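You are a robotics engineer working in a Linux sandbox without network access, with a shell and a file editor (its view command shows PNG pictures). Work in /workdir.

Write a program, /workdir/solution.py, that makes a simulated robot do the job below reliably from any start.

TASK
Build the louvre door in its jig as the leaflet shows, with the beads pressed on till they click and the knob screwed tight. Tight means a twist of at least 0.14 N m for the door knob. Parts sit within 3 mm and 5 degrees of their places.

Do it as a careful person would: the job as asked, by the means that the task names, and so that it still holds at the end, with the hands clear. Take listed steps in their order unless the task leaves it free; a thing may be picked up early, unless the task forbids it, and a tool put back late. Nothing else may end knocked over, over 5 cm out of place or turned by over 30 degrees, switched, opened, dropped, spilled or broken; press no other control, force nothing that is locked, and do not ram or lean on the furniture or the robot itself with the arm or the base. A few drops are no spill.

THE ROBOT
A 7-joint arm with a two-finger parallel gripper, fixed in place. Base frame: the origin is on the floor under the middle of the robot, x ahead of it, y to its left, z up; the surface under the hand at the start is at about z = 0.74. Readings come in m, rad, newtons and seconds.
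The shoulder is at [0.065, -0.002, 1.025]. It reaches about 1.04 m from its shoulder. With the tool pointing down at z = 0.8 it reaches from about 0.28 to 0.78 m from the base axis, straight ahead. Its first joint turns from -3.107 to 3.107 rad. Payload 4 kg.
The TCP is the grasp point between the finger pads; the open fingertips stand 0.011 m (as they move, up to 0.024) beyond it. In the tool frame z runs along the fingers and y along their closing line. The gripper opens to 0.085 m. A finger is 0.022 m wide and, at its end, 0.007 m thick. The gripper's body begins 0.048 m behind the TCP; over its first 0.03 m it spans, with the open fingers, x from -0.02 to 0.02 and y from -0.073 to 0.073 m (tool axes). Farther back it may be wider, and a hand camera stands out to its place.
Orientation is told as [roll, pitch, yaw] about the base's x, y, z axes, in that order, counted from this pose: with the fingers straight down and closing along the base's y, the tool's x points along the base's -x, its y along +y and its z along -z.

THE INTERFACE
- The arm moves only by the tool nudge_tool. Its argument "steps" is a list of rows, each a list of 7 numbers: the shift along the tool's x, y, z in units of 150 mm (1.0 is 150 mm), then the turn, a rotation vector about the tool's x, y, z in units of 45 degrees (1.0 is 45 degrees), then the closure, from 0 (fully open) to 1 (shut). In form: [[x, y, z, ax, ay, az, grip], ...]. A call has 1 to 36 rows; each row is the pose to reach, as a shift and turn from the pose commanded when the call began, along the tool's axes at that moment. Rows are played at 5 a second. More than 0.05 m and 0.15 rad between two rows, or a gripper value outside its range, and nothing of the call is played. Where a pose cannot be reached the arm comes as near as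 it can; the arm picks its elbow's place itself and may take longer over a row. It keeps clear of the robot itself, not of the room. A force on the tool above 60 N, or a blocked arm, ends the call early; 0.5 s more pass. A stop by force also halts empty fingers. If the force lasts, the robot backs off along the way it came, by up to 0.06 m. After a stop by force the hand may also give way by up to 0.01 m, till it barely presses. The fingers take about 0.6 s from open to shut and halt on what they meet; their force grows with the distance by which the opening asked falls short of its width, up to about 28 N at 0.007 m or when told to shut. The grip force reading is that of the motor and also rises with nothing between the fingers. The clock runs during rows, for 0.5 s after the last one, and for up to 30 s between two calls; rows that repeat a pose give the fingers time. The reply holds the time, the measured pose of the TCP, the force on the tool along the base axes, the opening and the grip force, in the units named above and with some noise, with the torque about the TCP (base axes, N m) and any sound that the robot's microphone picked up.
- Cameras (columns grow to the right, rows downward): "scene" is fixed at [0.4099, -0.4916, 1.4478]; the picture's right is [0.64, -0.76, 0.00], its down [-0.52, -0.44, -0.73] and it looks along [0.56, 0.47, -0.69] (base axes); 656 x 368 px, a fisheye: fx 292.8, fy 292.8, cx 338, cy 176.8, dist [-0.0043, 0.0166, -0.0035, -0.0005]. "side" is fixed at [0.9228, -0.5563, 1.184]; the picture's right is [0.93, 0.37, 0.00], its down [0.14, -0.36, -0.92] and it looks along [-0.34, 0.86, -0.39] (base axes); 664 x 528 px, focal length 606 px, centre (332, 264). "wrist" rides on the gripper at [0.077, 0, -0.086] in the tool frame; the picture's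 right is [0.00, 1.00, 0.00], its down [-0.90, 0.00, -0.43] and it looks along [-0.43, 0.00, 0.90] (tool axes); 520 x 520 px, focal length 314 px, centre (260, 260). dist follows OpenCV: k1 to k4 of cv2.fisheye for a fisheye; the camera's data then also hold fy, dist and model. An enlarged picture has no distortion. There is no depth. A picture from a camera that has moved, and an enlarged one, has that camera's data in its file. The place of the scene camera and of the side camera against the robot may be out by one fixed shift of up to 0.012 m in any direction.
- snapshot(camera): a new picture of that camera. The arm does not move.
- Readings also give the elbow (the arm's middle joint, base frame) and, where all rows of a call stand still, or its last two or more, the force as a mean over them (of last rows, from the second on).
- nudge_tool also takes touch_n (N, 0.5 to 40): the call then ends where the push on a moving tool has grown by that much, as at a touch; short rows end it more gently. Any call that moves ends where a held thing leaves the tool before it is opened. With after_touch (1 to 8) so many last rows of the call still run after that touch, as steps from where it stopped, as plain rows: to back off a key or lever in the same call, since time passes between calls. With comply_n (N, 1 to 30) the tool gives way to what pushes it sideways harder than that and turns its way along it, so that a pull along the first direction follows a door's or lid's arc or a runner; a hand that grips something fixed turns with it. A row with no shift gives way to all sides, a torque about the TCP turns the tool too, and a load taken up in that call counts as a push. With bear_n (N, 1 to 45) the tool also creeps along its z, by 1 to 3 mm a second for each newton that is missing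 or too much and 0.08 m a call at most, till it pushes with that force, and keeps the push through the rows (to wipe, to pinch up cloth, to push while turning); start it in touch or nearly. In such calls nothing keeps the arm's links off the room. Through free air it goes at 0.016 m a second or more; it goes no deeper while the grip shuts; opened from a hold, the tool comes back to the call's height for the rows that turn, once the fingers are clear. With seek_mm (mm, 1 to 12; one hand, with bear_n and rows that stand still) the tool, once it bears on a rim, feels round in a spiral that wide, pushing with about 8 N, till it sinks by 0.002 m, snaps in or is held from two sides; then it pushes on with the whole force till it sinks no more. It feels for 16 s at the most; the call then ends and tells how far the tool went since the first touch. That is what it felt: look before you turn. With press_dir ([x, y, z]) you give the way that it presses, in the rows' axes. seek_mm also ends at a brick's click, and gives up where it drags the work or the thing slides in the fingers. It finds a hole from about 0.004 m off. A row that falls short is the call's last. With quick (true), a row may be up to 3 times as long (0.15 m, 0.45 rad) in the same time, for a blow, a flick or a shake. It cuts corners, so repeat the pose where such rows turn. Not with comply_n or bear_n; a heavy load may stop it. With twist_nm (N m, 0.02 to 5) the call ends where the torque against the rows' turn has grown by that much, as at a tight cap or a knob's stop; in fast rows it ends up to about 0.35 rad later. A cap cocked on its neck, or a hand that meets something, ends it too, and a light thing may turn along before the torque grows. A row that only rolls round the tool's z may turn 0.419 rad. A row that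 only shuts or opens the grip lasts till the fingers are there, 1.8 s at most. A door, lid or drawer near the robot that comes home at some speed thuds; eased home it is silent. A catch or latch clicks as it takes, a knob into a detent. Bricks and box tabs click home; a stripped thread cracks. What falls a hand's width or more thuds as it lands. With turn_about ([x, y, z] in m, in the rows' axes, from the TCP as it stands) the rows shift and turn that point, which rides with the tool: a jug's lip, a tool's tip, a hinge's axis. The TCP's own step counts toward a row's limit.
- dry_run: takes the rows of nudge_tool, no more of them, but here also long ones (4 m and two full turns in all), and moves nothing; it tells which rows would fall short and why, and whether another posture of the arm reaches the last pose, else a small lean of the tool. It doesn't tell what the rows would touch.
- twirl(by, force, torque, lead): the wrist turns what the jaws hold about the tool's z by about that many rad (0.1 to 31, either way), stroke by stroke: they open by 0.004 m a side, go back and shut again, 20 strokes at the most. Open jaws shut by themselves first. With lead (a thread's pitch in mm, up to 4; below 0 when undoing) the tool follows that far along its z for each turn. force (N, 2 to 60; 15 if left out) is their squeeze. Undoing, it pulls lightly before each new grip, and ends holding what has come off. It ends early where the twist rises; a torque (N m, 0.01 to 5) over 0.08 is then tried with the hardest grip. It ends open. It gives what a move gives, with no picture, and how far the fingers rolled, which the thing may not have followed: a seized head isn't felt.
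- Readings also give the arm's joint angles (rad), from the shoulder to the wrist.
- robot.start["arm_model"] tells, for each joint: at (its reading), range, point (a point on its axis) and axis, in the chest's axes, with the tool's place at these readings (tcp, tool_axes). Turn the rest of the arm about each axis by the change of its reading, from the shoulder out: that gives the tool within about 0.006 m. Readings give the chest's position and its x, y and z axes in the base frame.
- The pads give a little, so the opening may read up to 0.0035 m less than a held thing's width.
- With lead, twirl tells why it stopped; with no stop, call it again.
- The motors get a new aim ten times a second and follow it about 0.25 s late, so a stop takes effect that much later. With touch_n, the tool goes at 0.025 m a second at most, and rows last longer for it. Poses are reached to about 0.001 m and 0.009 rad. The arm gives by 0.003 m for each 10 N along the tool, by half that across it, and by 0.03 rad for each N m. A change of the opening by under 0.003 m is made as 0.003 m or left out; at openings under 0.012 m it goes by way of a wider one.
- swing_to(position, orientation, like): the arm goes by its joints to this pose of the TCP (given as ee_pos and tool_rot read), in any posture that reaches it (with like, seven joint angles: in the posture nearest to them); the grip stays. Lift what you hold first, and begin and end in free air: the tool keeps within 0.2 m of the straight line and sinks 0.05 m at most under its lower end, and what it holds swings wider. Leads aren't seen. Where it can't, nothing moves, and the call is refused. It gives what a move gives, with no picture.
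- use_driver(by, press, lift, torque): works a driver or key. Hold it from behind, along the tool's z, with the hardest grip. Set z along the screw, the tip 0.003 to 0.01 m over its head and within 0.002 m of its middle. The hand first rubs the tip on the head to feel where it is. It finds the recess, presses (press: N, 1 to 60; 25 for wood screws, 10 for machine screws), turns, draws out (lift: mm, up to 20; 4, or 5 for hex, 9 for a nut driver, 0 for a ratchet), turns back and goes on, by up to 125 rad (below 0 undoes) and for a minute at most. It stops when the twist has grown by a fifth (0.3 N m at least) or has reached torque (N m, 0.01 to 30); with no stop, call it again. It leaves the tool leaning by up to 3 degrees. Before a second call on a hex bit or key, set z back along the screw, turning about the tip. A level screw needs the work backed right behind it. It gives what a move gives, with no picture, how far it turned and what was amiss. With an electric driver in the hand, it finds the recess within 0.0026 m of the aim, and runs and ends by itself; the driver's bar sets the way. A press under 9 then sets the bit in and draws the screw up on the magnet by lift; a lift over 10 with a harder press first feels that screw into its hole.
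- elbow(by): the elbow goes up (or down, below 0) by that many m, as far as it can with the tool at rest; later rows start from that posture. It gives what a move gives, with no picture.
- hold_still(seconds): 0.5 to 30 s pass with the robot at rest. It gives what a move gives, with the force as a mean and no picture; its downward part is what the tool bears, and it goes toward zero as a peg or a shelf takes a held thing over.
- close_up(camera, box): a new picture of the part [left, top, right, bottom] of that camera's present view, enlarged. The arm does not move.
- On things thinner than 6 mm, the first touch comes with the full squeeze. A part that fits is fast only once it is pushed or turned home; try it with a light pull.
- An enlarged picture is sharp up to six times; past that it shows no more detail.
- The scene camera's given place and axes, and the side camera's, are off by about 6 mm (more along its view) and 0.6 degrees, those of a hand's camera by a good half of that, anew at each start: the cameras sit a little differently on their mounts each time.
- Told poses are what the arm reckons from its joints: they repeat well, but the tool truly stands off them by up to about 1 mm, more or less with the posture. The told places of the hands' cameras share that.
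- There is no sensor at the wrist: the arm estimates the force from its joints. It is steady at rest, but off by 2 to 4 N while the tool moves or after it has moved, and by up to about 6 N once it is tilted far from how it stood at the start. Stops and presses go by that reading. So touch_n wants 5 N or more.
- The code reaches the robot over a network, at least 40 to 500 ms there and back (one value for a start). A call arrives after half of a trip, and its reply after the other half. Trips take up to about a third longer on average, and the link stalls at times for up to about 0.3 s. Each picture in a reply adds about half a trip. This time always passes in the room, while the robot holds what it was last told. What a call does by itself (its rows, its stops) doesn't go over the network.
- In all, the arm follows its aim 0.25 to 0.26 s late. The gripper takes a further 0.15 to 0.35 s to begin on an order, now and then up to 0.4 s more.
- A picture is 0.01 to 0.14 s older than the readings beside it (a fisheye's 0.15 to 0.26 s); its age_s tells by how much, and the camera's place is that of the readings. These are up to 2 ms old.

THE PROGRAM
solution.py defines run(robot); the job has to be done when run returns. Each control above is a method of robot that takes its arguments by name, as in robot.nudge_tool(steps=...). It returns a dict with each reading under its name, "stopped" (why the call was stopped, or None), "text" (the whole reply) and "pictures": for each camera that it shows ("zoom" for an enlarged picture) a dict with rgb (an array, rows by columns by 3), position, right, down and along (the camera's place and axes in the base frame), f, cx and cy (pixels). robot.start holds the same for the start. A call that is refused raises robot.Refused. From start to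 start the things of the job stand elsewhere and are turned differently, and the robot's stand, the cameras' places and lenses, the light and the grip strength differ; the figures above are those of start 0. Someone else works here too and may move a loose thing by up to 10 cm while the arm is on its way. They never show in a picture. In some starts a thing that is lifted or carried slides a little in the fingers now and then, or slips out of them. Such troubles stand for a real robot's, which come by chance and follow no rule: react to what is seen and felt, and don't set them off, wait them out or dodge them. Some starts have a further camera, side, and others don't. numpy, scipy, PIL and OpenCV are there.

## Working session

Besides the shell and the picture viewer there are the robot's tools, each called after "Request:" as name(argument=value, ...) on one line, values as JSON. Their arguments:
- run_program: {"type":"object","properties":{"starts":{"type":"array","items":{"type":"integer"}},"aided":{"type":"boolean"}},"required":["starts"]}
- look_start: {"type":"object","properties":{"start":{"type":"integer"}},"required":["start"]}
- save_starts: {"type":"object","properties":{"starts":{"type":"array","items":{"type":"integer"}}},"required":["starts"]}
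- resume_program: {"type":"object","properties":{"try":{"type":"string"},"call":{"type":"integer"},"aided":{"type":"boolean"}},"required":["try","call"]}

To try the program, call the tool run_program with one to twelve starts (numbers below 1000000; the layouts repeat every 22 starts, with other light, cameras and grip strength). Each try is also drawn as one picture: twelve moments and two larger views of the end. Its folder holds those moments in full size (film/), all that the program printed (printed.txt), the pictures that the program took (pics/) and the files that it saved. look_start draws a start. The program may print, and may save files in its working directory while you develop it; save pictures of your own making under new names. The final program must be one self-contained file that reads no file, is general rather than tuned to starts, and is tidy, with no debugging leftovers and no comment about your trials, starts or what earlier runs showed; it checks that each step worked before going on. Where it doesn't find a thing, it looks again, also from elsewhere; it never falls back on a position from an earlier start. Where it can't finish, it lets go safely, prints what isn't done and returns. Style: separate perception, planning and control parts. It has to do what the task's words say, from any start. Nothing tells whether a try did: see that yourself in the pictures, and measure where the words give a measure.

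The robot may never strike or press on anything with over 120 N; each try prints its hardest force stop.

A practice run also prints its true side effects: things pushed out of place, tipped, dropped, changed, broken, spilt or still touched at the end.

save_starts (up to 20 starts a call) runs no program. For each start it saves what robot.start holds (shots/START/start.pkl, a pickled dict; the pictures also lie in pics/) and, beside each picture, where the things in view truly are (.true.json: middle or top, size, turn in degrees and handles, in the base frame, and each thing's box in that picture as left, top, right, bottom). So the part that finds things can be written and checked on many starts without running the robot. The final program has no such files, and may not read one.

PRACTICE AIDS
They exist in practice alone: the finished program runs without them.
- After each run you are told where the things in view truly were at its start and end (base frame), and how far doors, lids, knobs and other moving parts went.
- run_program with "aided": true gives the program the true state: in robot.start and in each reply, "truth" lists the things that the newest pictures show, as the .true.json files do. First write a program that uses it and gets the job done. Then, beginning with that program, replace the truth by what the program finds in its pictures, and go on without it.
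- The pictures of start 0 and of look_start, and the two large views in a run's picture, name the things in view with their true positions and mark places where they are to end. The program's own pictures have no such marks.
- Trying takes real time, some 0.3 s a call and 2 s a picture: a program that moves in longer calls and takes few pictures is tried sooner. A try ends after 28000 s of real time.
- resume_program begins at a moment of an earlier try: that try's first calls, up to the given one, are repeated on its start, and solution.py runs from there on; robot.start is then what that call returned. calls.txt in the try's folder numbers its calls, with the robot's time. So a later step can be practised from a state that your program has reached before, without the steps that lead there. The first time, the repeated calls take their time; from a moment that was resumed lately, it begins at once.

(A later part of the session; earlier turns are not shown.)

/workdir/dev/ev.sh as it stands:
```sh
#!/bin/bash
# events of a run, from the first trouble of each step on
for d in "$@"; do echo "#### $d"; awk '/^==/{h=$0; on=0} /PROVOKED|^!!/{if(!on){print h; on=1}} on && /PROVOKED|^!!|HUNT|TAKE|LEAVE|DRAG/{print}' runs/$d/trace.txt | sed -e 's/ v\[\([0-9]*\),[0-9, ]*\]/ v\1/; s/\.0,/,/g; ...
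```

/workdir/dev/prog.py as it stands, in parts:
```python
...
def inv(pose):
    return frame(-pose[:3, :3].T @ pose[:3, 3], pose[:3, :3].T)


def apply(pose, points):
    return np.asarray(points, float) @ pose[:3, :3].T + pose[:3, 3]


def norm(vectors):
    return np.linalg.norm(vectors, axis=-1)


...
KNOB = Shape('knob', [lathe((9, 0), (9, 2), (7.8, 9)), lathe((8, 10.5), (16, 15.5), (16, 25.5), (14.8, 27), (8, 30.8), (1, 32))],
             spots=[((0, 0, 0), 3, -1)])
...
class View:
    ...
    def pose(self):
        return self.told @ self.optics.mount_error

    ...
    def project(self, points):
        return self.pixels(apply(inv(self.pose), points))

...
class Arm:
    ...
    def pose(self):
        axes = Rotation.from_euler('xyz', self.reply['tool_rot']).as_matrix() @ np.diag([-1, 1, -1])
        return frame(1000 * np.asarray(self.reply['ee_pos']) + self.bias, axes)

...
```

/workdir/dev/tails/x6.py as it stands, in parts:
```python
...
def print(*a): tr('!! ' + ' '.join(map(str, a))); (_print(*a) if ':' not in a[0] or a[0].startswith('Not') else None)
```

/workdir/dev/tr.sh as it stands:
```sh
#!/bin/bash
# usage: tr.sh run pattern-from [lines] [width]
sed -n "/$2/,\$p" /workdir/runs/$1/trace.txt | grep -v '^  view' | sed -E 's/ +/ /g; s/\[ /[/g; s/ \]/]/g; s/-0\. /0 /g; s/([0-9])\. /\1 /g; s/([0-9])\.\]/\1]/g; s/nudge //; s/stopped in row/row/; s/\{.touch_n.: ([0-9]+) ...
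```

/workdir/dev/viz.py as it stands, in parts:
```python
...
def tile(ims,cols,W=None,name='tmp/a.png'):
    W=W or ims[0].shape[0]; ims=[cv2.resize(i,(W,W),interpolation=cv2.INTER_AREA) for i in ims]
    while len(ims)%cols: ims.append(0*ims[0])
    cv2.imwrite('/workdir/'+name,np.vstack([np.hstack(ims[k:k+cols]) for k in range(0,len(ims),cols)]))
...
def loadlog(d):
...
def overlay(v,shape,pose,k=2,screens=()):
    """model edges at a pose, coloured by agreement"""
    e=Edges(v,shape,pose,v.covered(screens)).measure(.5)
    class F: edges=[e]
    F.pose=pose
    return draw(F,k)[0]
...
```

```bash
cd /workdir && cat dev/tails/trace.py dev/tails/t1.py dev/tails/drop.py dev/tails/x6.py
```

```text
def _wrap(cls, name, after):
    f = getattr(cls, name)
    def g(self, *a, **k):
        r = f(self, *a, **k); after(self, r, *a, **k); return r
    setattr(cls, name, g)
TR = []
KNOWN = ('clock', 'ee_pos', 'tool_rot', 'force', 'moment', 'finger_gap', 'gripper_force', 'joint angles', 'elbow', 'chest position', 'chest axes', 'mean force', 'stopped')
CALLS = [0]
class Counting:
    def __init__(s, r): s.r = r; s.start = r.start; s.Refused = r.Refused
    def __getattr__(s, n):
        f = getattr(s.r, n)
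        def g(**k):
            CALLS[0] += 1; r = f(**k)
            if n not in ('snapshot', 'close_up'):
                o = {a: b for a, b in k.items() if a != 'steps'}
                tr(f"  #{CALLS[0]} {n[:5]} n={len(k.get('steps', []))} {o or ''} F={np.round(r.get('mean force', r['force']), 1)} gap={r['finger_gap']*1000:.1f} {(r['stopped'] or '').replace('the force on the tool changed by as much as was asked; the commanded pose now lies on the row', 'TOUCH').replace('s line, as far along as the tool got', '')} {' / '.join(l for l in r['text'].splitlines() if l.split(':')[0] not in KNOWN and not l.startswith(('joints allow', 'stopped')))[:260]}")
            return r
        return g
def tr(s): TR.append(s)
B = [None]
def rel(T): return difference(B[0].jig, T) if B[0] is not None and B[0].jig is not None else six(T)
def _played(self, r, poses, *a, **k):
    TR[-1] += f" | err={difference(poses[-1], self.pose).round(1)}" + (f" part={apply(inv(B[0].jig), (self.pose @ self.held.pose)[:3, 3]).round(1)}" if self.held else '')
_wrap(Arm, 'play', _played)
_wrap(Arm, 'look', lambda s, r: tr(f"  view {r.index} q={np.round(s.reply['joint angles'], 1)}"))
FITS = []
QUIET = [False]; HUNTS = []
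def _fitted(s, r, views, shape, guess, *a, **k):
    if QUIET[0]: return
    FITS.append((len(TR), [v.index for v in views], shape.name, guess, s.pose, [(t.shape.name, t.pose) for t in k.get('screens', ())]))
    if shape is not JIG: tr(f"  fit{len(FITS)-1} {shape.name} v{[v.index for v in views]} d={difference(guess, s.pose)} sup={s.support():.2f}/{s.support(NOTCH, SPOT):.2f} n={s.weights.sum():.0f}")
_wrap(Fit, '__init__', _fitted)
def save(extra=None):
    b = B[0]; open('trace.txt', 'w').write('\n'.join(TR) + '\n')
    dump(dict(colour=b.arm.optics.table_colour, mount=b.arm.optics.mount_error, J=b.jig, fits=FITS, hunts=HUNTS, table=b.world.table, things=[(t.shape.name, t.pose) for t in b.world.things]))
def where(shape, pose): return f"at={apply(inv(B[0].jig) @ pose, shape.middle).round(1)} up={pose[2, :3].round(2)} yaw={heading((inv(B[0].jig) @ pose)[:3, 2 if shape in (PEG, KNOB) else 0]):.0f}"
_find = Hunt.find
def _found(s):
    QUIET[0] = True; m, p = _find(s); QUIET[0] = False
    HUNTS.append(dict(name=s.shape.name, views=[v.index for v in s.views], known=[(t.shape.name, t.pose) for t in s.known], seats=s.seats, merit=m, pose=p))
    tr(f"  HUNT{len(HUNTS)-1} {s.shape.name} v{HUNTS[-1]['views']} m={m:.2f} " + (f"sc={s.score(p):.2f} {where(s.shape, p)}" if p is not None else ''))
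    return m, p
Hunt.find = _found
_wrap(Hunt, 'likeliest', lambda s, r: tr(f"  likely v{[v.index for v in s.views]} " + ' '.join(f"{s.score(p):.2f}@{apply(inv(B[0].jig) @ p, s.shape.middle).round()}" for p in r[:4])))
_choose_drag = choose_drag
def choose_drag(w, t):
    a, b = _choose_drag(w, t); tr(f"  DRAG {t.shape.name} {rel(a)[:3].round()} -> {rel(b)[:3].round()}"); return a, b
RESUME = None
CKPT = []
def checkpoint(step):
    b = B[0]; a = b.arm; T = b.world.things
    CKPT.append(pickle.loads(pickle.dumps(dict(step=step, calls=CALLS[0], things=[(t.shape.name, t.pose) for t in T], marks=[(t.astray, t.tries) for t in T], fitted={k: T.index(t) for k, t in b.world.fitted.items() if t in T},
        arm=(a.aim, a.bias, a.closure, a.accounts), optics=vars(a.optics), jig=b.jig, table=b.world.table, clutter=b.world.clutter))))
    pickle.dump(CKPT, open('ckpt.pkl', 'wb'))
def restore(c):
    b = B[0]; a = b.arm; S = {s.name: s for s in globals().values() if isinstance(s, Shape)}
    for (n, p), m in zip(c['things'], c['marks']): t = b.world.add(S[n], p); t.astray, t.tries = m
    b.world.fitted = {k: b.world.things[i] for k, i in c['fitted'].items()}
    a.aim, a.bias, a.closure, a.accounts = c['arm']; vars(a.optics).update(c['optics']); b.jig, b.world.table, b.world.clutter = c['jig'], c['table'], c['clutter']; CALLS[0] = c['calls']
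_print = print
def print(*a): tr('!! ' + ' '.join(map(str, a))); _print(*a)
_wrap(Handler, 'press', lambda s, r, *a, **k: tr(f'  press height {r:.2f}'))
_wrap(Builder, 'push_slat', lambda s, r, *a, **k: tr(f'  push short {r:.2f}'))
_ginit = Grip.__init__
def _grip_init(s, a, *args): _ginit(s, a, *args); s.args = args
Grip.__init__ = _grip_init
_take = Handler.take
def _taken(s, thing, grip): tr(f'  TAKE {thing.shape.name} {where(thing.shape, thing.pose)} {tuple(map(float, grip.args))} w={grip.stance.width:.1f}'); return _take(s, thing, grip)
Handler.take = _taken
_leave = Handler.leave
def _left(s, spot): tr(f'  LEAVE {where(s.taken.shape, spot)}'); return _leave(s, spot)
Handler.leave = _left
_steps = Builder.steps; _attempt = Builder.attempt
STEP = [-1]; LAST = 99
def _att(s, name, *a):
    names = [n for n, *_ in _steps(s)] + ['clearing off']; STEP[0] = k = names.index(name) - 1
    if k >= 0 and not s.arm.held: checkpoint(k)
    tr(f'== {k} {name}')
    return _attempt(s, name, *a)
Builder.attempt = _att
Builder.steps = lambda s: _steps(s)[RESUME['step'] + 1 if RESUME else 0:LAST + 2]
def run(robot):
    b = B[0] = Builder(Counting(robot))
    try:
        if RESUME: restore(RESUME)
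        b.build()
    except Exception as e:
        import traceback; tr(traceback.format_exc()); print('END', repr(e))
    save()
# practice only: lets go of a carried part after a random way
RNG = [None]; BUDGET = [None]; WANT = [lambda name: None]
_play0 = Arm.play
def _play(s, poses, rest=1, **o):
    poses = list(poses)
    if s.held and BUDGET[0] is not None and 'bear_n' not in o:
        prev = s.aim
        for k, p in enumerate(poses):
            BUDGET[0] -= norm(p[:3, 3] - prev[:3, 3]); prev = p
            if BUDGET[0] < 0:
                BUDGET[0] = None; lost, s.held = s.held, None
                go = (poses + [poses[-1]] * 4)[:k + 4]
                if k > 24: _play0(s, go[:k - 8], 0, **o); go = go[k - 8:]; k = 8
                if 'touch_n' in o: go = go[:k + 1] + [go[k]] * 3
                rows = s.rows(go); c = float(np.clip(1 - (s.gap + 5) / FULL_GAP, 0, 1))
                for r in rows[max(k - 1, 0):]: r[6] = c
                s.call('nudge_tool', steps=rows, **o); s.aim = s.pose; s.closure = c
                at = apply(s.pose, lost.position)
                s.line(shift(z=12) @ s.aim)
                tr(f'  PROVOKED {lost.shape.name} at {apply(inv(B[0].jig), at).round()}')
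                raise Dropped(lost.shape.name, at)
    return _play0(s, poses, rest, **o)
Arm.play = _play
_take1 = Handler.take
def _take_d(s, thing, grip):
    if RNG[0] is None: RNG[0] = np.random.default_rng(int(abs(s.arm.pose[:3, 3]).sum() * 1000) % 100000)
    BUDGET[0] = WANT[0](thing.shape.name)
    return _take1(s, thing, grip)
Handler.take = _take_d
ODDS = {'knob stile': .1, 'plain stile': .1, 'rail': .15, 'peg': .25, 'slat': .22, 'bead': .4, 'knob': .8}
WAYS = {'slat': (45, 240), 'bead': (20, 300), 'knob': (25, 400)}
DONE = set(); ATTEMPTS = 5; BEGAN = [0]
def _want(name):
    if STEP[0] in DONE: return None
    DONE.add(STEP[0])
    return RNG[0].uniform(*WAYS.get(name, (25, 350))) if RNG[0].random() < ODDS[name] else None
WANT[0] = _want
def _att6(s, name, *a):
    BEGAN[0] = CALLS[0]
    return _att(s, name, *a)
Builder.attempt = _att6
_call6 = Arm.call
def _capped(s, *a, **k):
    if CALLS[0] - BEGAN[0] > 420: raise RuntimeError('too many calls')
    return _call6(s, *a, **k)
Arm.call = _capped
def print(*a): tr('!! ' + ' '.join(map(str, a))); (_print(*a) if ':' not in a[0] or a[0].startswith('Not') else None)
```

```bash
cd /workdir && cat dev/sub.py; dev/tr.sh 030_start120 'peg 2' 400 150 | grep -v '^ #[0-9]* n=[0-9]* F=[^ ]* [^ ]* [^ ]* gap=[0-9.]* \(|.*\)\?$' | head -40; grep ' q=' runs/030_start120/trace.txt | sed -n '48,66p'; grep ' q=' runs/030_start114/trace.txt | sed -n '62,74p'; python3 - <<'E'
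import re,glob,numpy as np
np.set_printoptions(precision=2,suppress=True,linewidth=170)
for f in sorted(glob.glob('runs/02[47]_start*/trace.txt')):
    q=np.array([np.array(m.split(),float) for m in re.findall(r' q=\[([^\]]*)\]',open(f).read())])
    if len(q)>3: print(f[5:16],q[:,5].min(),end='; ')
E
```

```text
def _p(p): return '/workdir/dev/src/'+(p if p.endswith('.py') else p+'.py')
def sub(p,a,b):
    p=_p(p); s=open(p).read(); assert s.count(a)==1,(p,s.count(a),a); open(p,'w').write(s.replace(a,b))
def between(p,a,b,new):
    p=_p(p); s=open(p).read(); i=s.index(a); j=s.index(b,i) if b else len(s); open(p,'w').write(s[:i]+new+s[j:])
== 5 peg 2
 TAKE peg at=[-391.7 137.6 15.8] up=[0 0 1] yaw=44 (0.0, 30.0, 14.0, 45.0, -10.0, 0.0, 0.0) w=8.0
 fit43 peg v[83, 84] d=[0.36 0.23 0 -0.2 0.19 0] sup=0.96/0.00 n=68
 #268 n=13 T9 F=[1.7 -1.4 0.8] gap=22.1 | err=[0.1 -0.1 0.1 0.4 0.3 0]
 PROVOKED peg at [-147 88 44]
!! peg 2: the peg has slipped out of the fingers
 likely v[85, 86, 87, 88] 0.53@[-240 182 -10] 0.37@[-237 184 -10] 0.31@[-167 -69 12] 0.31@[-98 109 9]
 likely v[89, 90, 91, 92] 0.56@[-240 182 -7] 0.41@[-235 184 -9] 0.34@[-238 179 24] 0.31@[-249 181 -26]
 HUNT6 peg v[89, 90, 91, 92] m=1.28 sc=0.53 at=[-240.9 181.5 -6.3] up=[1 0 0.02] yaw=-156
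 TAKE peg at=[-240.9 181.5 -6.3] up=[1 0 0.02] yaw=-156 (0.0, 0.7, 14.0, 180.0, 30.0, 0.0, 0.0) w=8.0
 fit44 peg v[93, 94] d=[-0.44 0.32 1.1 0.16 0.01 0] sup=0.98/0.00 n=123
 #298 n=12 T9 F=[0.1 -1.5 3.8] gap=22.1 | err=[-0.6 0 0 0 0 0]
 LEAVE at=[-276.2 86.9 9.8] up=[0 0 1] yaw=45
 #302 n=22 T6 F=[2.1 1 -0.9] gap=7.9 row 11: TOUCH' | err=[31.6 -0.2 -18.4 -0.1 0 0] part=[-276.3 86.6 -9.5]
 #314 n=19 F=[0 0.4 -2] gap=0.0 out of reach, approached as far as the arm can: row 12 (row 12: joint 7 at its end (1 is at the shoulder); short by 0.
!! peg 2: the arm was stopped on its way
 #316 n=5 F=[-0.1 -0.2 -1] gap=10.0 out of reach, approached as far as the arm can: row 3 (row 3: joint 6, 7 at its end (1 is at the shoulder); short 
 #322 n=9 F=[1.3 -0.4 -0.9] gap=0.0 out of reach, approached as far as the arm can: row 3 (row 3: the arm would meet the robot's body; short by 0.014 
!! peg 2: the arm was stopped on its way
 #332 n=19 F=[3.5 -1 -0.3] gap=0.0 out of reach, approached as far as the arm can: row 10 (row 10: joint 7 at its end (1 is at the shoulder); short by
!! peg 2: the arm was stopped on its way
 #334 n=5 F=[2.1 -0.5 -0.8] gap=10.0 out of reach, approached as far as the arm can: row 2 (row 2: joint 7 at its end (1 is at the shoulder); short by
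 #343 n=19 F=[1.3 -1.3 -0.8] gap=0.0 out of reach, approached as far as the arm can: row 12 (row 12: joint 7 at its end (1 is at the shoulder); short 
!! peg 2: the arm was stopped on its way
== 21 clearing off
!! Not done: peg 2, peg 3, peg 4, slat 1, slat 2, slat 3, slat 4, slat 5, slat 6, slat 7, slat 8, slat 9, far bead, near bead, knob, tightening the kn
  view 48 q=[ 0.4  0.6 -0.9  1.6  0.3  1.3 -1.4]
  view 49 q=[ 0.7  1.1 -1.3  1.5  1.2  1.4  1. ]
  view 50 q=[ 0.6  1.  -1.1  1.6  0.9  1.2 -0.4]
  view 51 q=[ 1.4  0.9 -0.5  1.7  1.   1.1 -2.4]
  view 52 q=[ 0.7  0.9 -0.9  1.5  0.6  1.1 -1.6]
  view 53 q=[ 0.4  1.  -1.5  1.8  1.2  1.5  0.9]
  view 54 q=[ 0.3  0.8 -1.3  1.8  0.9  1.2 -0.5]
  view 55 q=[ 0.1  1.4 -1.6  1.3  1.   1.7  1.5]
  view 56 q=[ 0.4  0.7 -0.9  1.7  0.4  1.1 -1.6]
  view 57 q=[ 0.5  1.1 -1.3  1.5  1.2  1.5  1.1]
  view 58 q=[ 0.4  1.  -1.1  1.5  0.9  1.2 -0.3]
  view 59 q=[ 1.1  0.9 -0.6  1.6  1.   1.2 -2.4]
  view 60 q=[ 0.5  0.9 -0.9  1.4  0.6  1.2 -1.6]
  view 61 q=[ 0.8  1.  -1.4  1.3  1.1  1.7  1.1]
  view 62 q=[ 0.7  0.9 -1.2  1.3  0.8  1.5 -0.2]
  view 63 q=[-0.1  0.7 -1.6  2.2  1.   0.7 -0.4]
  view 64 q=[ 0.7  0.8 -0.9  1.1  0.5  1.5 -1.5]
  view 65 q=[ 0.7  1.1 -1.3  1.5  1.2  1.4  1.1]
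  view 66 q=[ 0.7  1.  -1.2  1.6  1.   1.2 -0.4]
  view 69 q=[ 0.6  1.   1.   0.8  2.4 -1.7 -2.5]
  view 70 q=[ 0.7  0.5  0.9  2.   2.1 -0.8 -1.7]
  view 71 q=[ 0.6  1.2  1.5  0.5  2.  -1.9 -1.7]
  view 72 q=[ 0.7  1.1  1.6  0.8  1.9 -1.9 -3. ]
  view 73 q=[ 1.4  1.2  1.9  2.   1.8 -1.3 -2.5]
  view 74 q=[ 0.7  1.2  1.7  0.7  1.9 -1.9 -1.2]
  view 75 q=[ 0.7  1.2  1.6  0.8  1.8 -1.9 -2.7]
  view 76 q=[ 1.2  1.1  1.9  2.1  1.7 -1.5 -1.9]
  view 77 q=[ 0.8  1.2  1.6  0.9  2.  -1.7 -0.8]
  view 78 q=[ 0.7  1.1  1.6  0.8  1.9 -1.9 -2.3]
  view 79 q=[ 0.9  1.   1.7  2.   1.7 -1.5 -1.4]
  view 80 q=[ 0.6  1.   1.8  1.8  2.2 -1.6 -2.1]
024_start14 0.9; 027_start12 -0.1; 027_start16 0.6; 027_start17 0.7; 027_start18 1.0; 027_start19 0.5; 027_start20 0.6; 027_start21 0.6; 027_start4/ 0.6; 027_start5/ 0.6; 027_start6/ 0.7; 027_start7/ 0.6; 027_start9/ 0.7; 
```

```bash
cd /workdir && for r in 113 117 119; do dev/ev.sh 030_start$r | cut -c1-150 | awk '/^==/{n=0}{n++; if(n<=26)print}' | tail -27; done
```

```text
 HUNT10 slat v125 m=1.34 sc=0.44 at=[269.1 -85.1 14.9] up=[-0. 1. 0.01] yaw=-88
 DRAG slat [269. -85. 42.] -> [215. -144. 42.]
 HUNT11 slat v133 m=1.04 sc=0.23 at=[209.5 -142.1 -8.8] up=[-0.02 1. 0.02] yaw=90
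 HUNT12 slat v137 m=0.88 sc=0.23 at=[209.2 -135. -7.1] up=[-0.02 -1. -0.09] yaw=-90
 HUNT13 slat v141 m=0.83 sc=0.06 at=[68.3 -123.7 3.9] up=[0. 0.85 -0.53] yaw=-0
 TAKE slat at=[209.5 -142.1 -8.8] up=[-0.02 1. 0.02] yaw=90 (-40, 0.7, 14, 0, 0, 0, 0) w=30.0
== 14 slat 7
 PROVOKED slat at [228. -16. 46.]
!! slat 7: the slat SLIP
 HUNT14 slat v165 m=1.43 sc=0.52 at=[336.5 -73. 15.3] up=[0.01 1. -0.04] yaw=90
 TAKE slat at=[336.5 -73. 15.3] up=[0.01 1. -0.04] yaw=90 (0, 0.7, 14, 0, 0, 0, 0) w=30.0
== 15 slat 8
 PROVOKED slat at [292. -29. 46.]
!! slat 8: the slat SLIP
 HUNT15 slat v177 m=1.46 sc=0.54 at=[422.5 -83.9 14.4] up=[-0. 1. 0.01] yaw=-90
 DRAG slat [421. -146. 41.] -> [448. -221. 41.]
 HUNT16 slat v185 m=1.33 sc=0.42 at=[428. -113.5 14.3] up=[-0. 1. -0.03] yaw=90
 TAKE slat at=[428. -113.5 14.3] up=[-0. 1. -0.03] yaw=90 (-58, 0.7, 14, 0, -50, 0, -24) w=30.0
!! slat 8: the fingers have missed the slat
 HUNT17 slat v194 m=1.39 sc=0.44 at=[334.6 -177. -8.3] up=[0. 1. -0.03] yaw=2
!! slat 8: no way to take the slat
 HUNT18 slat v202 m=1.34 sc=0.47 at=[335. -176.8 -9.2] up=[-0.01 -1. -0.03] yaw=-178
!! slat 8: no way to take the slat
 HUNT19 slat v210 m=1.43 sc=0.50 at=[335.1 -176.9 -9.3] up=[0. -1. 0.02] yaw=2
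!! slat 8: no way to take the slat
== 21 clearing off
!! Not done: slat 8, slat 9, far bead, near bead, knob, tightening the knob
 TAKE peg at=[-401.5 114. 8.4] up=[1. -0. 0.01] yaw=-49 (0, 1.8, 14, 0, -40, 0, 0) w=8.0
 LEAVE at=[-302.5 131.5 8.6] up=[0. 0. 1.] yaw=107
 HUNT2 peg v61 m=1.51 sc=0.58 at=[-302.6 131.1 8.6] up=[0. -0. 1.] yaw=-21
 TAKE peg at=[-302.6 131.1 8.6] up=[0. -0. 1.] yaw=-21 (0, 30, 14, 315, 0, 0, 0) w=8.0
== 12 slat 5
 PROVOKED slat at [189. -14. 47.]
!! slat 5: the slat SLIP
 HUNT3 slat v98 m=1.41 sc=0.46 at=[293.1 -74.3 14.4] up=[0. 1. -0.04] yaw=88
 TAKE slat at=[293.1 -74.3 14.4] up=[0. 1. -0.04] yaw=88 (0, 0.7, 14, 0, 0, 0, 0) w=30.0
!! slat 5: the slat does not sit as it should in the fingers
 LEAVE at=[293.5 -73.9 14.5] up=[0. 1. -0.04] yaw=87
 HUNT4 slat v109 m=1.37 sc=0.45 at=[293.7 -74.4 15.1] up=[0. 1. -0.05] yaw=87
 TAKE slat at=[293.7 -74.4 15.1] up=[0. 1. -0.05] yaw=87 (0, 0.7, 14, 0, 0, 0, 0) w=30.0
== 19 knob
 PROVOKED knob at [-26. 131. 66.]
!! knob: the knob SLIP
 HUNT5 knob v156 m=0.98 sc=0.26 at=[-47.7 205.2 3.2] up=[0.11 -0. 0.99] yaw=-98
!! knob: the knob is not to be seen on the table
 HUNT6 knob v174 m=0.93 sc=0.25 at=[-49.2 205.2 3.4] up=[0.13 -0. 0.99] yaw=-69
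!! knob: the knob is not to be seen on the table
 HUNT7 knob v192 m=0.97 sc=0.31 at=[-48.3 204.1 4.8] up=[0.13 -0. 0.99] yaw=110
 HUNT8 knob v207 m=0.97 sc=0.29 at=[-47.7 205.1 3.4] up=[0.13 0. 0.99] yaw=-138
!! knob: the knob is not to be seen on the table
 HUNT9 knob v215 m=0.97 sc=0.26 at=[-47.7 204.3 3. ] up=[0.06 0. 1. ] yaw=113
!! knob: the knob is not to be seen on the table
== 21 clearing off
!! Not done: knob, tightening the knob
!! slat 9: the slat SLIP
 HUNT8 slat v128 m=1.23 sc=0.32 at=[298.1 -32.4 14.1] up=[-0.03 -1. -0.02] yaw=72
 HUNT9 slat v132 m=0.71 sc=0.21 at=[108.6 0.3 26.1] up=[-0. -0.76 -0.65] yaw=90
 TAKE slat at=[298.1 -32.4 14.1] up=[-0.03 -1. -0.02] yaw=72 (20, 1.8, 14, 0, 0, 0, 0) w=30.0
== 19 knob
 PROVOKED knob at [-4. -83. 65.]
!! knob: the knob SLIP
 HUNT10 knob v163 m=0.88 sc=0.29 at=[-68.8 47. 35.1] up=[0.06 -0. 1. ] yaw=55
 HUNT11 knob v167 m=0.95 sc=0.31 at=[-68.8 47.1 35. ] up=[0.02 0. 1. ] yaw=-8
 HUNT12 knob v171 m=0.88 sc=0.27 at=[-68.6 47.1 34.6] up=[0.04 -0. 1. ] yaw=32
!! knob: the knob is not to be seen on the table
 HUNT13 knob v189 m=0.88 sc=0.28 at=[-68.8 46.6 35.3] up=[0.08 0. 1. ] yaw=44
 HUNT14 knob v193 m=0.93 sc=0.29 at=[-68.7 47. 34.8] up=[0.06 -0. 1. ] yaw=1
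 HUNT15 knob v206 m=1.03 sc=0.36 at=[-68.7 47.1 34.3] up=[0.07 -0. 1. ] yaw=-36
 TAKE knob at=[-68.7 47.1 34.3] up=[0.07 -0. 1. ] yaw=-36 (0, 10, 20, 315, 0, -8, 0) w=31.8
 LEAVE at=[-436.3 6. 4. ] up=[0. 0. 1.] yaw=55
 HUNT16 knob v222 m=0.79 sc=0.16 at=[-445.6 12.1 4. ] up=[0.99 0. 0.12] yaw=161
 HUNT17 knob v226 m=0.81 sc=0.21 at=[-445.3 12.4 4.1] up=[1. -0. 0.02] yaw=161
!! knob: the knob is not to be seen on the table
 HUNT18 knob v243 m=0.77 sc=0.17 at=[-445.3 12.4 4. ] up=[1. 0. -0.01] yaw=160
 HUNT19 knob v257 m=0.86 sc=0.20 at=[-445.2 12.3 4. ] up=[1. -0. 0.03] yaw=160
!! knob: the knob is not to be seen on the table
 HUNT20 knob v265 m=0.79 sc=0.16 at=[-445.6 12.6 4.2] up=[1. -0. 0.] yaw=160
 HUNT21 knob v269 m=0.73 sc=0.13 at=[-445.8 12.4 4.1] up=[1. 0. 0.06] yaw=161
!! knob: the knob is not to be seen on the table
== 21 clearing off
!! Not done: knob, tightening the knob
```

```bash
cd /workdir && cat dev/src/26_stray.py; python3 - <<'E'
import sys; sys.path.insert(0,'dev')
from viz import *
ims=[]
for run,ks in (('030_start117',[5]),('030_start119',[15,17])):
    V,X=loadlog(run)
    for k in ks:
        h=X['hunts'][k]
        for j in h['views']:
            v=V[j]; im=overlay(v,KNOB,h['pose'],3)
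            c=(v.project(apply(h['pose'],[KNOB.middle]))[0]*3).astype(int)
            ims.append(cv2.getRectSubPix(im,(330,330),tuple(map(float,c))))
tile(ims,4,330)
E
```

```text
# ---- finding a part that may lie anyhow ----------------------------------------------

DIRECTIONS = 12                         # into how many classes the directions of edges are sorted


def render(view, things):
    """For each pixel: how deep the table or these things lie along the view, and a colour for the face seen there."""
    rays = view.rays(np.dstack(np.indices(view.hidden.shape)[::-1]))
    depth = (view.pose[2, 3] - TABLE_Z) / np.maximum(-rays @ view.pose[2, :3], 0.1)
    faces, palette = np.zeros(rays.shape, np.float32), np.random.default_rng(0)
    for thing in things:
        camera = inv(thing.pose) @ view.pose
        for piece, planes in zip(thing.shape.pieces, thing.shape.planes):
            mask = np.zeros(depth.shape, np.uint8)
            View.paint(mask, view.project(apply(thing.pose, piece)))
            where = np.nonzero(mask)
            slopes = rays[where] @ (planes[:, :3] @ camera[:3, :3]).T
            entries = np.where(slopes < 0, (planes @ camera[:, 3]) / np.maximum(-slopes, 1e-9), 0)
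            nearer = entries.max(1) < depth[where] - 0.2
            where = where[0][nearer], where[1][nearer]
            depth[where] = entries.max(1)[nearer]
            faces[where] = (palette.uniform(0, 255, 3) + 90 * planes[:, :3])[entries.argmax(1)[nearer]]
    return np.float32(depth * (view.hidden == 0)), faces


def direction_class(vectors):
    return np.round(np.arctan2(vectors[..., 1], vectors[..., 0]) / np.pi * DIRECTIONS).astype(int) % DIRECTIONS


def thin_edges(image):
    """For each pixel: the strength of the edge through it, or 0, and that edge's direction."""
    smooth = cv2.GaussianBlur(image, (0, 0), 1)
    slopes = np.stack([cv2.Sobel(smooth, -1, 1, 0), cv2.Sobel(smooth, -1, 0, 1)], axis=-1)
    slope = np.take_along_axis(slopes, norm(slopes).argmax(2)[..., None, None], 2)[:, :, 0]
    ridges = cv2.Canny(*(np.int16(16 * slope[..., k]) for k in range(2)), 50, 50, L2gradient=True) > 0
    return ridges * norm(norm(slopes)) / (80 + abs(smooth).mean(2) / 2), slope[..., ::-1] * (1, -1)


def edge_distances(edges, classes):
    """For each class of direction and each pixel, the distance (quarter pixels) to such an edge."""
    alike = [edges & ((classes - k + 1) % DIRECTIONS < 3) for k in range(DIRECTIONS)]
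    return np.array([4 * np.minimum(cv2.distanceTransform(np.uint8(~mask), cv2.DIST_L2, 3), 63) for mask in alike], np.uint8)


def attitudes(angles):
    return Rotation.from_euler('ZYX', angles, degrees=True)


class Sketch:
    """A part taken as a plain bar along x with an oblong or round section; the knob as a ball.

    A placing of it is six numbers: its middle's position, its yaw, its pitch and its roll.
    """

    def __init__(self, shape):
        corners = np.vstack(shape.solids)
        self.round, self.ball = shape in (PEG, KNOB), shape is KNOB
        self.frame = shift(z=18 if self.ball else corners[:, 2].max() / 2) @ turn(y=-90 * self.round)
        self.size = np.full(3, 15.0) if self.ball else apply(inv(self.frame), corners).max(0)
        # Rows of the outline: how far a point lies along the axis, over the end and aside; then the same for its tangent.
        half = [(0, x, y, 0, -y, x) for x, y in ring(1, 20)[:10]] if self.ball else (
            [(x, 0, 1, 1, 0, 0) for x in np.linspace(-0.95, 0.95, 8)] + [(1, 0.7, y, 0, 0, 1) for y in (-0.5, 0, 0.5)])
        self.rim = np.vstack([half, np.negative(half)])
        self.inside = self.rim[::2, :3] * (0.9, 0.6, 0.6)

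    def spans(self, centres, axes, eye):
        """For each placing, how its outline reaches along the axis, over an end and aside when seen from the eye."""
        def farthest(directions):
            local = np.einsum('nij,ni->nj', axes, directions) * (self.ball, 1, 1)
            local = local / (norm(local)[:, None] + 1e-9) if self.round else np.sign(local)
            return np.einsum('nij,nj->ni', axes, local * self.size)

        across = np.cross(axes[..., 0], centres - eye)
        return np.stack([self.size[0] * axes[..., 0], farthest(np.cross(centres - eye, across)), farthest(across)], axis=1)


class Clues:
    """The edges within some area that the known things do not account for in a picture, and where it has a part's colour."""

    def __init__(self, view, shape, known, within):
        self.view = view
        view.depth, faces = render(view, known)
        expected, directions = thin_edges(faces)
        accounted = edge_distances(expected > 0.2, direction_class(directions))
        self.strength, self.directions = thin_edges(view.rgb.astype(np.float32))
        classes = direction_class(self.directions)
        spots = apply(view.pose, view.rays(np.dstack(np.indices(classes.shape)[::-1])) * view.depth[..., None])
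        in_area = within(spots) & (view.covered([thing for thing in known if thing.shape is LEAFLET]) == 0)
        self.strength *= in_area & (np.take_along_axis(accounted, classes[None], 0)[0] > 8)
        self.distances = [edge_distances(self.strength > least, classes) for least in (0.3, 0.8)]
        shares = dict(zip(MATERIALS, np.moveaxis(view.materials, 2, 0)))
        self.colour = np.maximum(shares['pine'], 0.6 * shares['dark wood'])
        if shape in (PEG, BEAD, KNOB):
            self.colour = cv2.dilate(shares['brass'], np.ones((9, 9))) if shape is KNOB else shares['dark wood']

    def guesses(self, sketch, count, random):
        """Placings that would each account for a bit of edge."""
        weights = np.minimum(self.strength, 1.5).astype(float) * cv2.dilate(self.colour, np.ones((5, 5))) + 1e-9
        rows, columns = np.unravel_index(random.choice(weights.size, count, p=weights.ravel() / weights.sum()), weights.shape)
        rays = self.view.rays(np.c_[columns, rows])
        points = apply(self.view.pose, rays * (self.view.depth[rows, columns] - random.uniform(0, 45, count))[:, None])
        across = np.cross(rays, np.c_[self.directions[rows, columns], np.zeros(count)]) @ self.view.pose[:3, :3].T
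        angles = np.c_[heading(across.T) + 90 + random.normal(0, 2, count),
                       random.normal(0, 1, count) * random.choice((0, 6, 2000 / sketch.size[0]), count, p=(0.4, 0.4, 0.2)),
                       random.choice((0, 90), count) + random.normal(0, 30, count) * random.integers(2, size=count)]
        sides = np.c_[random.uniform(-1, 1, count), random.choice((-1, 1), (count, 2))] * sketch.size
        return np.c_[points + attitudes(angles).apply(sides), angles]

    def scores(self, sketch, centres, axes, tolerance):
        """For each placing: the share of its outline in view, and the share that is borne out."""
        view, count = self.view, len(sketch.rim)
        spans = sketch.spans(centres, axes, view.pose[:3, 3]) @ view.pose[:3, :3]
        points = apply(inv(view.pose), centres)[:, None] + np.vstack([sketch.rim[:, :3], sketch.inside]) @ spans
        pixels = view.pixels(points)
        columns, rows = np.moveaxis(np.clip(pixels.round(), 0, len(view.depth) - 1).astype(int), 2, 0)
        seen = points[..., 2] < view.depth[rows, columns] + 2 + tolerance
        classes = direction_class(view.pixels(points[:, :count] + 0.1 * sketch.rim[:, 3:] @ spans) - pixels[:, :count])
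        spread = 4 + 4 * tolerance * view.scale(centres)[:, None]
        edges = sum(ramp(distances[classes, rows[:, :count], columns[:, :count]], spread, 0) for distances in self.distances) / 2
        colour = (self.colour[rows, columns] * seen)[:, count:].sum(1) / (seen[:, count:].sum(1) + 0.1)
        return seen[:, :count].mean(1), (edges * seen[:, :count]).mean(1) * (0.2 + 0.8 * colour)


def spread_out(placings, cell, most):
    """The placings without those that come after the first few in their cell of space."""
    counts, kept = collections.Counter(), []
    for key in map(tuple, (placings[:, :3] / cell).round().tolist()):
        counts[key] += 1
        kept.append(counts[key] <= most)
    return placings[kept]


ROLLS = [turn(x=roll) for roll in range(0, 360, 30)]
LOOKALIKES = {**dict.fromkeys(STILES, [roll @ turn(z=yaw) for roll in ROLLS for yaw in (0, 180)]),
              RAIL: ROLLS, BEAD: ROLLS, SLAT: ROLLS[:6], PEG: ROLLS[:1],
              KNOB: [turn(), turn(z=180), *(roll @ turn(z=90) for roll in ROLLS)]}


class Hunt:
    """The search for a part in some pictures, among the known things.

    `seats` are poses in slots and holes, into which it may have slid; `within` tells which points are worth a look.
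    """

    def __init__(self, views, shape, known, seats, within):
        self.views, self.shape, self.known, self.seats, self.sketch = views, shape, known, seats, Sketch(shape)
        self.clues = [Clues(view, shape, known, within) for view in views]
        self.random = np.random.default_rng(0)

    def scores(self, centres, axes, tolerance):
        seen, borne_out = np.sum([clue.scores(self.sketch, centres, axes, tolerance) for clue in self.clues], axis=0)
        return borne_out / (seen + 1.5)

    def score(self, pose):
        pose = pose @ self.sketch.frame
        return self.scores(pose[None, :3, 3], pose[None, :3, :3], 1)[0]

    def likeliest(self):
        """Rough poses at a few places, the best first, found by varying the better of many guesses again and again."""
        placings = np.vstack([clue.guesses(self.sketch, 5000, self.random) for clue in self.clues])
        for tolerance, each in ((6, 80), (5, 60), (4, 40), (3, 30), (2.5, 20), (2, 12), (1.5, 8), (1.2, 6), (1, 4), (1, 1)):
            placings = placings[np.argsort(-self.scores(placings[:, :3], attitudes(placings[:, 3:]).as_matrix(), tolerance))]
            best = spread_out(spread_out(placings, 1.5 * tolerance, 1), 50, each)[:5 * each]
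            placings = np.vstack([best, self.varied(best[np.arange(8000) % len(best)], tolerance)])
        if self.sketch.ball:
            best[:, 3:] = 0, -90, 0
        poses = [frame(placing[:3], attitudes(placing[3:]).as_matrix()) @ inv(self.sketch.frame) for placing in best]
        return sorted(poses + self.seats, key=self.score, reverse=True)

    def varied(self, placings, tolerance):
        steps = self.random.normal(0, tolerance, placings.shape) * self.random.integers(2, size=placings.shape)
        swing = np.degrees(1 / self.sketch.size[0])
        return placings + np.c_[attitudes(placings[:, 3:] * (1, 1, 0)).apply(steps[:, :3] * (2, 0.5, 1)),
                                steps[:, 3:] * (0.7 * swing, 1.5 * swing, 5)]

    def fits(self, pose):
        """Exact poses near a rough one, for each way of lying that has much the same outline."""
        middle, swing = self.sketch.frame, 3 if self.sketch.ball else np.degrees(2.5 / self.sketch.size[0])
        whole = Shape(self.shape.name, self.shape.pieces, self.shape.spots, self.shape.notches)
        freedom = (2, 2, 2, 0.01 if self.sketch.round else 6, swing, swing)
        return [Fit(self.views, whole, pose @ middle @ other @ inv(middle), freedom, 5 if self.sketch.ball else 3.5, pivot=middle)
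                for other in LOOKALIKES[self.shape]]

    def find(self):
        """The best (merit, pose). A round part is so turned that its y is level."""
        surface, best = self.shape.surface(), (0, None)
        for pose in self.likeliest()[:4]:
            if self.score(pose) < best[0] - 1.05:
                break
            for fit in self.fits(pose):
                seated = any(Thing(self.shape, fit.pose).aligned_with(seat, 20, 20) for seat in self.seats)
                room = clearance(apply(fit.pose, surface), self.known)
                doubt = 0 if seated else ramp(room, -1.5, -12) + ramp(room, 2.5, 25)
                merit = self.score(fit.pose) + fit.support() + 0.3 * fit.support(NOTCH, SPOT) - 0.4 * doubt
                if merit > best[0]:
                    best = merit, fit.pose @ turn(z=heading(fit.pose[2]) if self.sketch.round else 0)
        return best
```

View /workdir/tmp/a.png

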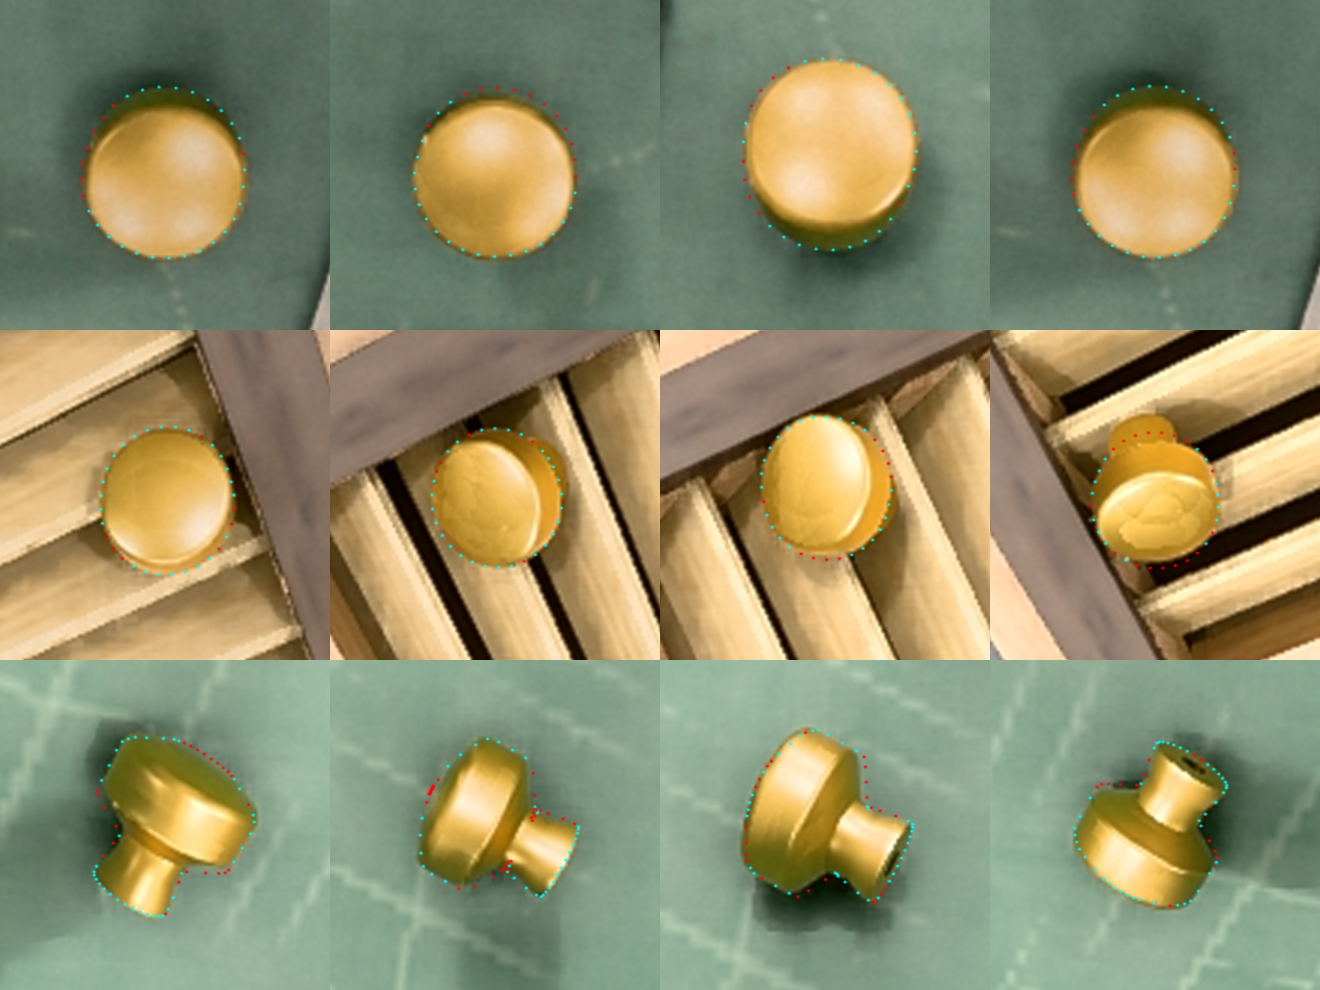

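```bash
cd /workdir && cat dev/src/22_fit.py
```

```text
# ---- fitting a shape to the edges in pictures ----------------------------------------

OUTLINE, NOTCH, SPOT = range(3)


def along_edges(view, pose, starts, ends, pitch=6):
    """Points along these edges of a shape: (points, their edge's index, share of a full sample)."""
    length = norm(view.project(apply(pose, ends)) - view.project(apply(pose, starts)))
    counts = np.clip(np.round(length / pitch), 1, 300).astype(int)
    edge = np.repeat(np.arange(len(starts)), counts)
    part = np.concatenate([(np.arange(n) + 0.5) / n for n in counts])
    return starts[edge] + part[:, None] * (ends - starts)[edge], edge, np.minimum(length / pitch, 1)[edge]


def normals_in_picture(view, pose, starts, ends, beside):
    """Unit normals of these edges in the picture, pointing away from the points `beside` them."""
    a, b, c = (view.project(apply(pose, points)) for points in (starts, ends, beside))
    normals = (b - a)[:, ::-1] * (1, -1) / np.maximum(norm(b - a), 1e-9)[:, None]
    return normals * np.where(((c - a) * normals).sum(1) > 0, -1, 1)[:, None]


class Edges:
    """Samples of the edges that a shape at some pose should show in one picture."""

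    def __init__(self, view, shape, pose, covered):
        self.view = view
        groups = self.outline(shape, pose) + self.marks(shape, pose)
        points, normals, weights, kinds = (np.concatenate(column) for column in zip(*groups))
        pixels = view.project(apply(pose, points))
        clear = view.sample(pixels[:, None] + normals[:, None] * [[-2], [0], [2]], covered, 1).max(1) == 0
        clear &= apply(inv(view.pose) @ pose, points)[:, 2] < view.sample(pixels[None], view.depth)[0] + 3
        self.points, self.normals, self.weights, self.kinds = points[clear], normals[clear], weights[clear], kinds[clear]
        self.pixels = pixels[clear]
        self.scale = view.scale(apply(pose, self.points))
        self.covered = covered

    def outline(self, shape, pose):
        hulls, groups = [], []
        for solid in shape.solids:
            pixels = self.view.project(apply(pose, solid))
            starts = solid[cv2.convexHull(pixels.astype(np.float32), returnPoints=False).ravel()]
            ends = np.roll(starts, -1, axis=0)
            normals = normals_in_picture(self.view, pose, starts, ends, np.tile(solid.mean(0), (len(starts), 1)))
            hulls.append((starts, ends, normals, (normals * self.view.project(apply(pose, starts))).sum(1)))
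        for own in hulls:
            points, edge, weights = along_edges(self.view, pose, own[0], own[1])
            outside = self.view.project(apply(pose, points)) + 0.5 * own[2][edge]
            keep = np.ones(len(points), bool)
            for other in hulls:
                keep &= (outside @ other[2].T > other[3]).any(1)
            groups.append((points[keep], own[2][edge][keep], weights[keep], np.full(keep.sum(), OUTLINE)))
        return groups

    def marks(self, shape, pose):
        """Notches and the rims of spots that face the camera; their normals point to the brighter side."""
        eye = apply(inv(pose), self.view.pose[:3, 3])
        from_above, from_below = eye[2] > shape.high[2] + 20, eye[2] < -0.5 * norm(eye)
        lines = [(NOTCH, a, b, np.add(a, dark)) for a, b, dark in shape.notches if from_above]
        for centre, radius, sign in shape.spots:
            if from_above if centre[2] > 0 else from_below:
                rim = centre + np.c_[ring(radius / np.cos(np.pi / 24), 24), np.zeros(24)]
                lines += [(SPOT, a, b, a + sign * (a - centre)) for a, b in zip(rim, np.roll(rim, -1, axis=0))]
        if not lines:
            return []
        kinds, starts, ends, darker = (np.array(column) for column in zip(*lines))
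        points, edge, weights = along_edges(self.view, pose, starts, ends, pitch=3)
        return [(points, normals_in_picture(self.view, pose, starts, ends, darker)[edge], weights, kinds[edge])]

    def responses(self, reach):
        """Offsets along the normals (pixels), how much each looks like the edge expected, and the glare there."""
        half = np.ceil(reach * np.median(self.scale) + 1.5)
        steps = np.arange(-half - 4, half + 4.1, 0.5)
        across = self.pixels[:, None] + self.normals[:, None] * steps[:, None]
        tangents = self.normals[:, None, ::-1] * (1, -1)
        colours = np.mean([self.view.sample(across + k * tangents) for k in (-1.2, 0, 1.2)], axis=0)
        slope = 2 * gaussian_filter1d(colours, 2, axis=1, order=1)
        inside = np.roll(gaussian_filter1d(colours, 2, axis=1), 5, axis=1) + 6
        warm = np.log(inside[..., 0] / inside[..., 2]) - self.view.optics.table_colour[:2] @ (1, -1)
        burnt_out = ramp(colours[..., :2].min(2), 243, 252)
        woody = np.maximum(ramp(warm, 0.1, 0.25), np.roll(burnt_out, 5, axis=1))
        response = np.where((self.kinds == OUTLINE)[:, None], norm(slope) * (0.2 + 0.8 * woody),
                            np.maximum(slope.sum(2), 0) / np.sqrt(3))
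        response /= 20 + gaussian_filter1d(colours.mean(2), 4, axis=1) / 8
        response *= self.view.sample(across, self.covered, 1) == 0
        glare = 0.7 * (np.roll(burnt_out, 4, axis=1) - np.roll(burnt_out, -4, axis=1))
        return steps[8:-8], response[:, 8:-8], glare[:, 8:-8]

    def measure(self, reach):
        """Finds for each sample the edge within `reach` millimetres of it."""
        self.targets = self.strength = np.zeros(len(self.points))
        if not len(self.points):
            return self
        steps, response, glare = self.responses(reach)
        peaks = (response >= np.roll(response, 1, 1)) & (response > np.roll(response, -1, 1))
        peaks[:, [0, -1]] = False
        merit = peaks * np.sqrt(response) * np.exp(-0.7 * (steps / steps[-1]) ** 2)
        rows, best = np.arange(len(merit)), np.clip(merit.argmax(1), 1, len(steps) - 2)
        before, peak, after = (response[rows, best + k] for k in (-1, 0, 1))
        found = steps[best] + 0.25 * np.clip((after - before) / np.maximum(2 * peak - before - after, 1e-6), -1, 1)
        self.targets = (self.pixels * self.normals).sum(1) + found - glare[rows, best]
        self.strength = ramp(peak, 0.07, 0.3) * (merit.max(1) > 0)
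        return self

    def misses(self, pose):
        """Distances (mm) of the samples from the edges found, were the shape at this pose."""
        return ((self.view.project(apply(pose, self.points)) * self.normals).sum(1) - self.targets) / self.scale

    def residuals(self, pose, tolerance):
        """The misses, weighted so that a least-squares fit heeds far-off edges little."""
        spread = np.hypot(tolerance, 0.35 / self.scale)
        misses = self.misses(pose) / spread
        weight = self.weights * self.strength * np.where(self.kinds == SPOT, 2, 1)
        return np.sign(misses) * np.sqrt(weight * np.log1p(misses ** 2))

    def agreement(self, pose):
        """For each sample, whether a clear edge lies where the pose has it."""
        return ramp(self.strength, 0.1, 0.4) * (abs(self.misses(pose)) < np.hypot(0.45, 0.9 / self.scale))


class Fit:
    """The pose at which a shape matches some pictures best, starting from a guess.

    `freedom` tells how far each of the pose's six numbers may be off, in the frame `pivot` of the shape.
    `screens` are things that hide it.
    """

    def __init__(self, views, shape, guess, freedom, reach=4.0, screens=(), pivot=np.eye(4)):
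        self.shape, self.pose = shape, guess
        freedom, amounts = np.asarray(freedom, float), np.zeros(6)
        covers = [view.covered(screens) for view in views]
        about, back = guess @ pivot, inv(pivot)

        def posed(values):
            return about @ offset(values * freedom) @ back

        for step in (reach, reach, reach / 2, min(reach / 2, 1.2), 0.7, 0.5):
            self.edges = [Edges(v, shape, self.pose, c).measure(step) for v, c in zip(views, covers)]
            amounts = least_squares(
                lambda values: np.concatenate([values] + [e.residuals(posed(values), step / 4) for e in self.edges]),
                amounts, method='lm', max_nfev=60, diff_step=None).x
            self.pose = posed(amounts)
        self.weights = np.concatenate([e.weights for e in self.edges])
        self.kinds = np.concatenate([e.kinds for e in self.edges])
        self.agreed = np.concatenate([e.agreement(self.pose) for e in self.edges])

    def support(self, *kinds):
        """The share of the edges in view (of these kinds) that the pictures bear out."""
        weights = self.weights * (np.isin(self.kinds, kinds) if kinds else 1)
        return float(weights @ self.agreed / (weights.sum() + 3))


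def best_fit(views, guesses, freedom, **options):
    """The best of the fits that start from these things."""
    fits = [Fit(views, guess.shape, guess.pose, freedom, **options) for guess in guesses]
    return max(fits, key=lambda fit: fit.support() + fit.support(NOTCH, SPOT))


def first_good_fit(views, shape, guesses, freedom, **options):
    """The fit from the first of these poses that is well borne out, or else the best one."""
    best = None
    for guess in guesses:
        fit = Fit(views, shape, guess, freedom, reach=3, **options)
        best = fit if best is None or fit.support() > best.support() + 0.03 else best
        if best.support() > 0.8:
            break
    return best


def calibrate(views, guess):
    """Finds the camera's error of mounting from pictures of the empty jig; returns the jig's pose and the fit's error."""
    optics = views[0].optics
    poses = [Fit([view], JIG, guess, (8, 8, 3, 1, 1, 2), reach=8).pose for view in views]
    freedom, values = np.array([4, 4, 4, 0.5, 0.5, 0.5, 10, 10, 1, 0.05, 0.05, 3]), np.zeros(12)
    for reach in (1.5, 0.8):
        edges = [Edges(view, JIG, pose, view.hidden).measure(reach) for view, pose in zip(views, poses)]

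        def residuals(values, tolerance):
            optics.mount_error = offset((values * freedom)[:6])
            pose = guess @ offset((values * freedom)[6:])
            return np.concatenate([3 * values] + [e.residuals(pose, tolerance) * np.where(e.kinds == SPOT, 1, 0.4)
                                                  for e in edges])

        for tolerance in (5, 0.5):
            values = least_squares(residuals, values, args=(tolerance,), method='lm').x
        residuals(values, 1)
        poses = [guess @ offset((values * freedom)[6:])] * len(views)
    misses = np.concatenate([e.misses(poses[0])[e.strength > 0.3] for e in edges])
    return poses[0], np.median(abs(misses)) if len(misses) > 100 else np.inf


def reconcile(accounts):
    """The two shifts, in the base frame and in the tool frame, that lead from the first pose of each pair to the second."""
    terms = np.vstack([np.c_[np.eye(3), read[:3, :3]] for read, _ in accounts] + [np.diag([0.2, 0.2, 1, 0.1, 0.1, 0.05])])
    gaps = np.concatenate([told[:3, 3] - read[:3, 3] for read, told in accounts] + [np.zeros(6)])
    return np.linalg.lstsq(terms, gaps, rcond=None)[0].reshape(2, 3)
```

```bash
cd /workdir && python3 - <<'E'
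import sys; sys.path.insert(0,'dev')
from viz import *
V,X=loadlog('030_start119'); ims=[]
h=X['hunts'][17]; P=h['pose']
for j in X['hunts'][17]['views']+X['hunts'][19]['views']:
    v=V[j]; d=apply(inv(P),v.pose[:3,3])-(0,0,16); d/=norm(d)
    print(j,d)
    side=np.cross(d,(0,0,1)); side/=norm(side)
    r,z=np.meshgrid(np.arange(-20,20,.1),np.arange(36,-4,-.1))
    px=v.project(apply(P,(r[...,None]*side+z[...,None]*np.array([0,0,1.])).reshape(-1,3))).reshape(400,400,2).astype(np.float32)
    im=cv2.remap(v.rgb[...,::-1].copy(),px[...,0],px[...,1],cv2.INTER_CUBIC)
    for prof in ([(9, 0), (9, 2), (7.8, 9)],[(8, 10.5), (16, 15.5), (16, 25.5), (14.8, 27), (8, 30.8), (1, 32)]):
        for s in (1,-1): cv2.polylines(im,[np.int32([(200+s*10*a,360-10*b) for a,b in prof])],False,(0,0,255),1)
    cv2.putText(im,f'{d[2]:.2f}',(5,20),0,.6,(0,255,255),2); ims.append(im)
tile(ims,4,400)
E
```

```text
226 [ 0.96 -0.13  0.25]
227 [0.98 0.2  0.06]
228 [ 0.93 -0.29 -0.22]
229 [ 0.94  0.17 -0.31]
257 [ 0.96 -0.21  0.18]
258 [0.98 0.17 0.12]
259 [ 0.92 -0.21 -0.32]
260 [ 0.93  0.27 -0.25]
```

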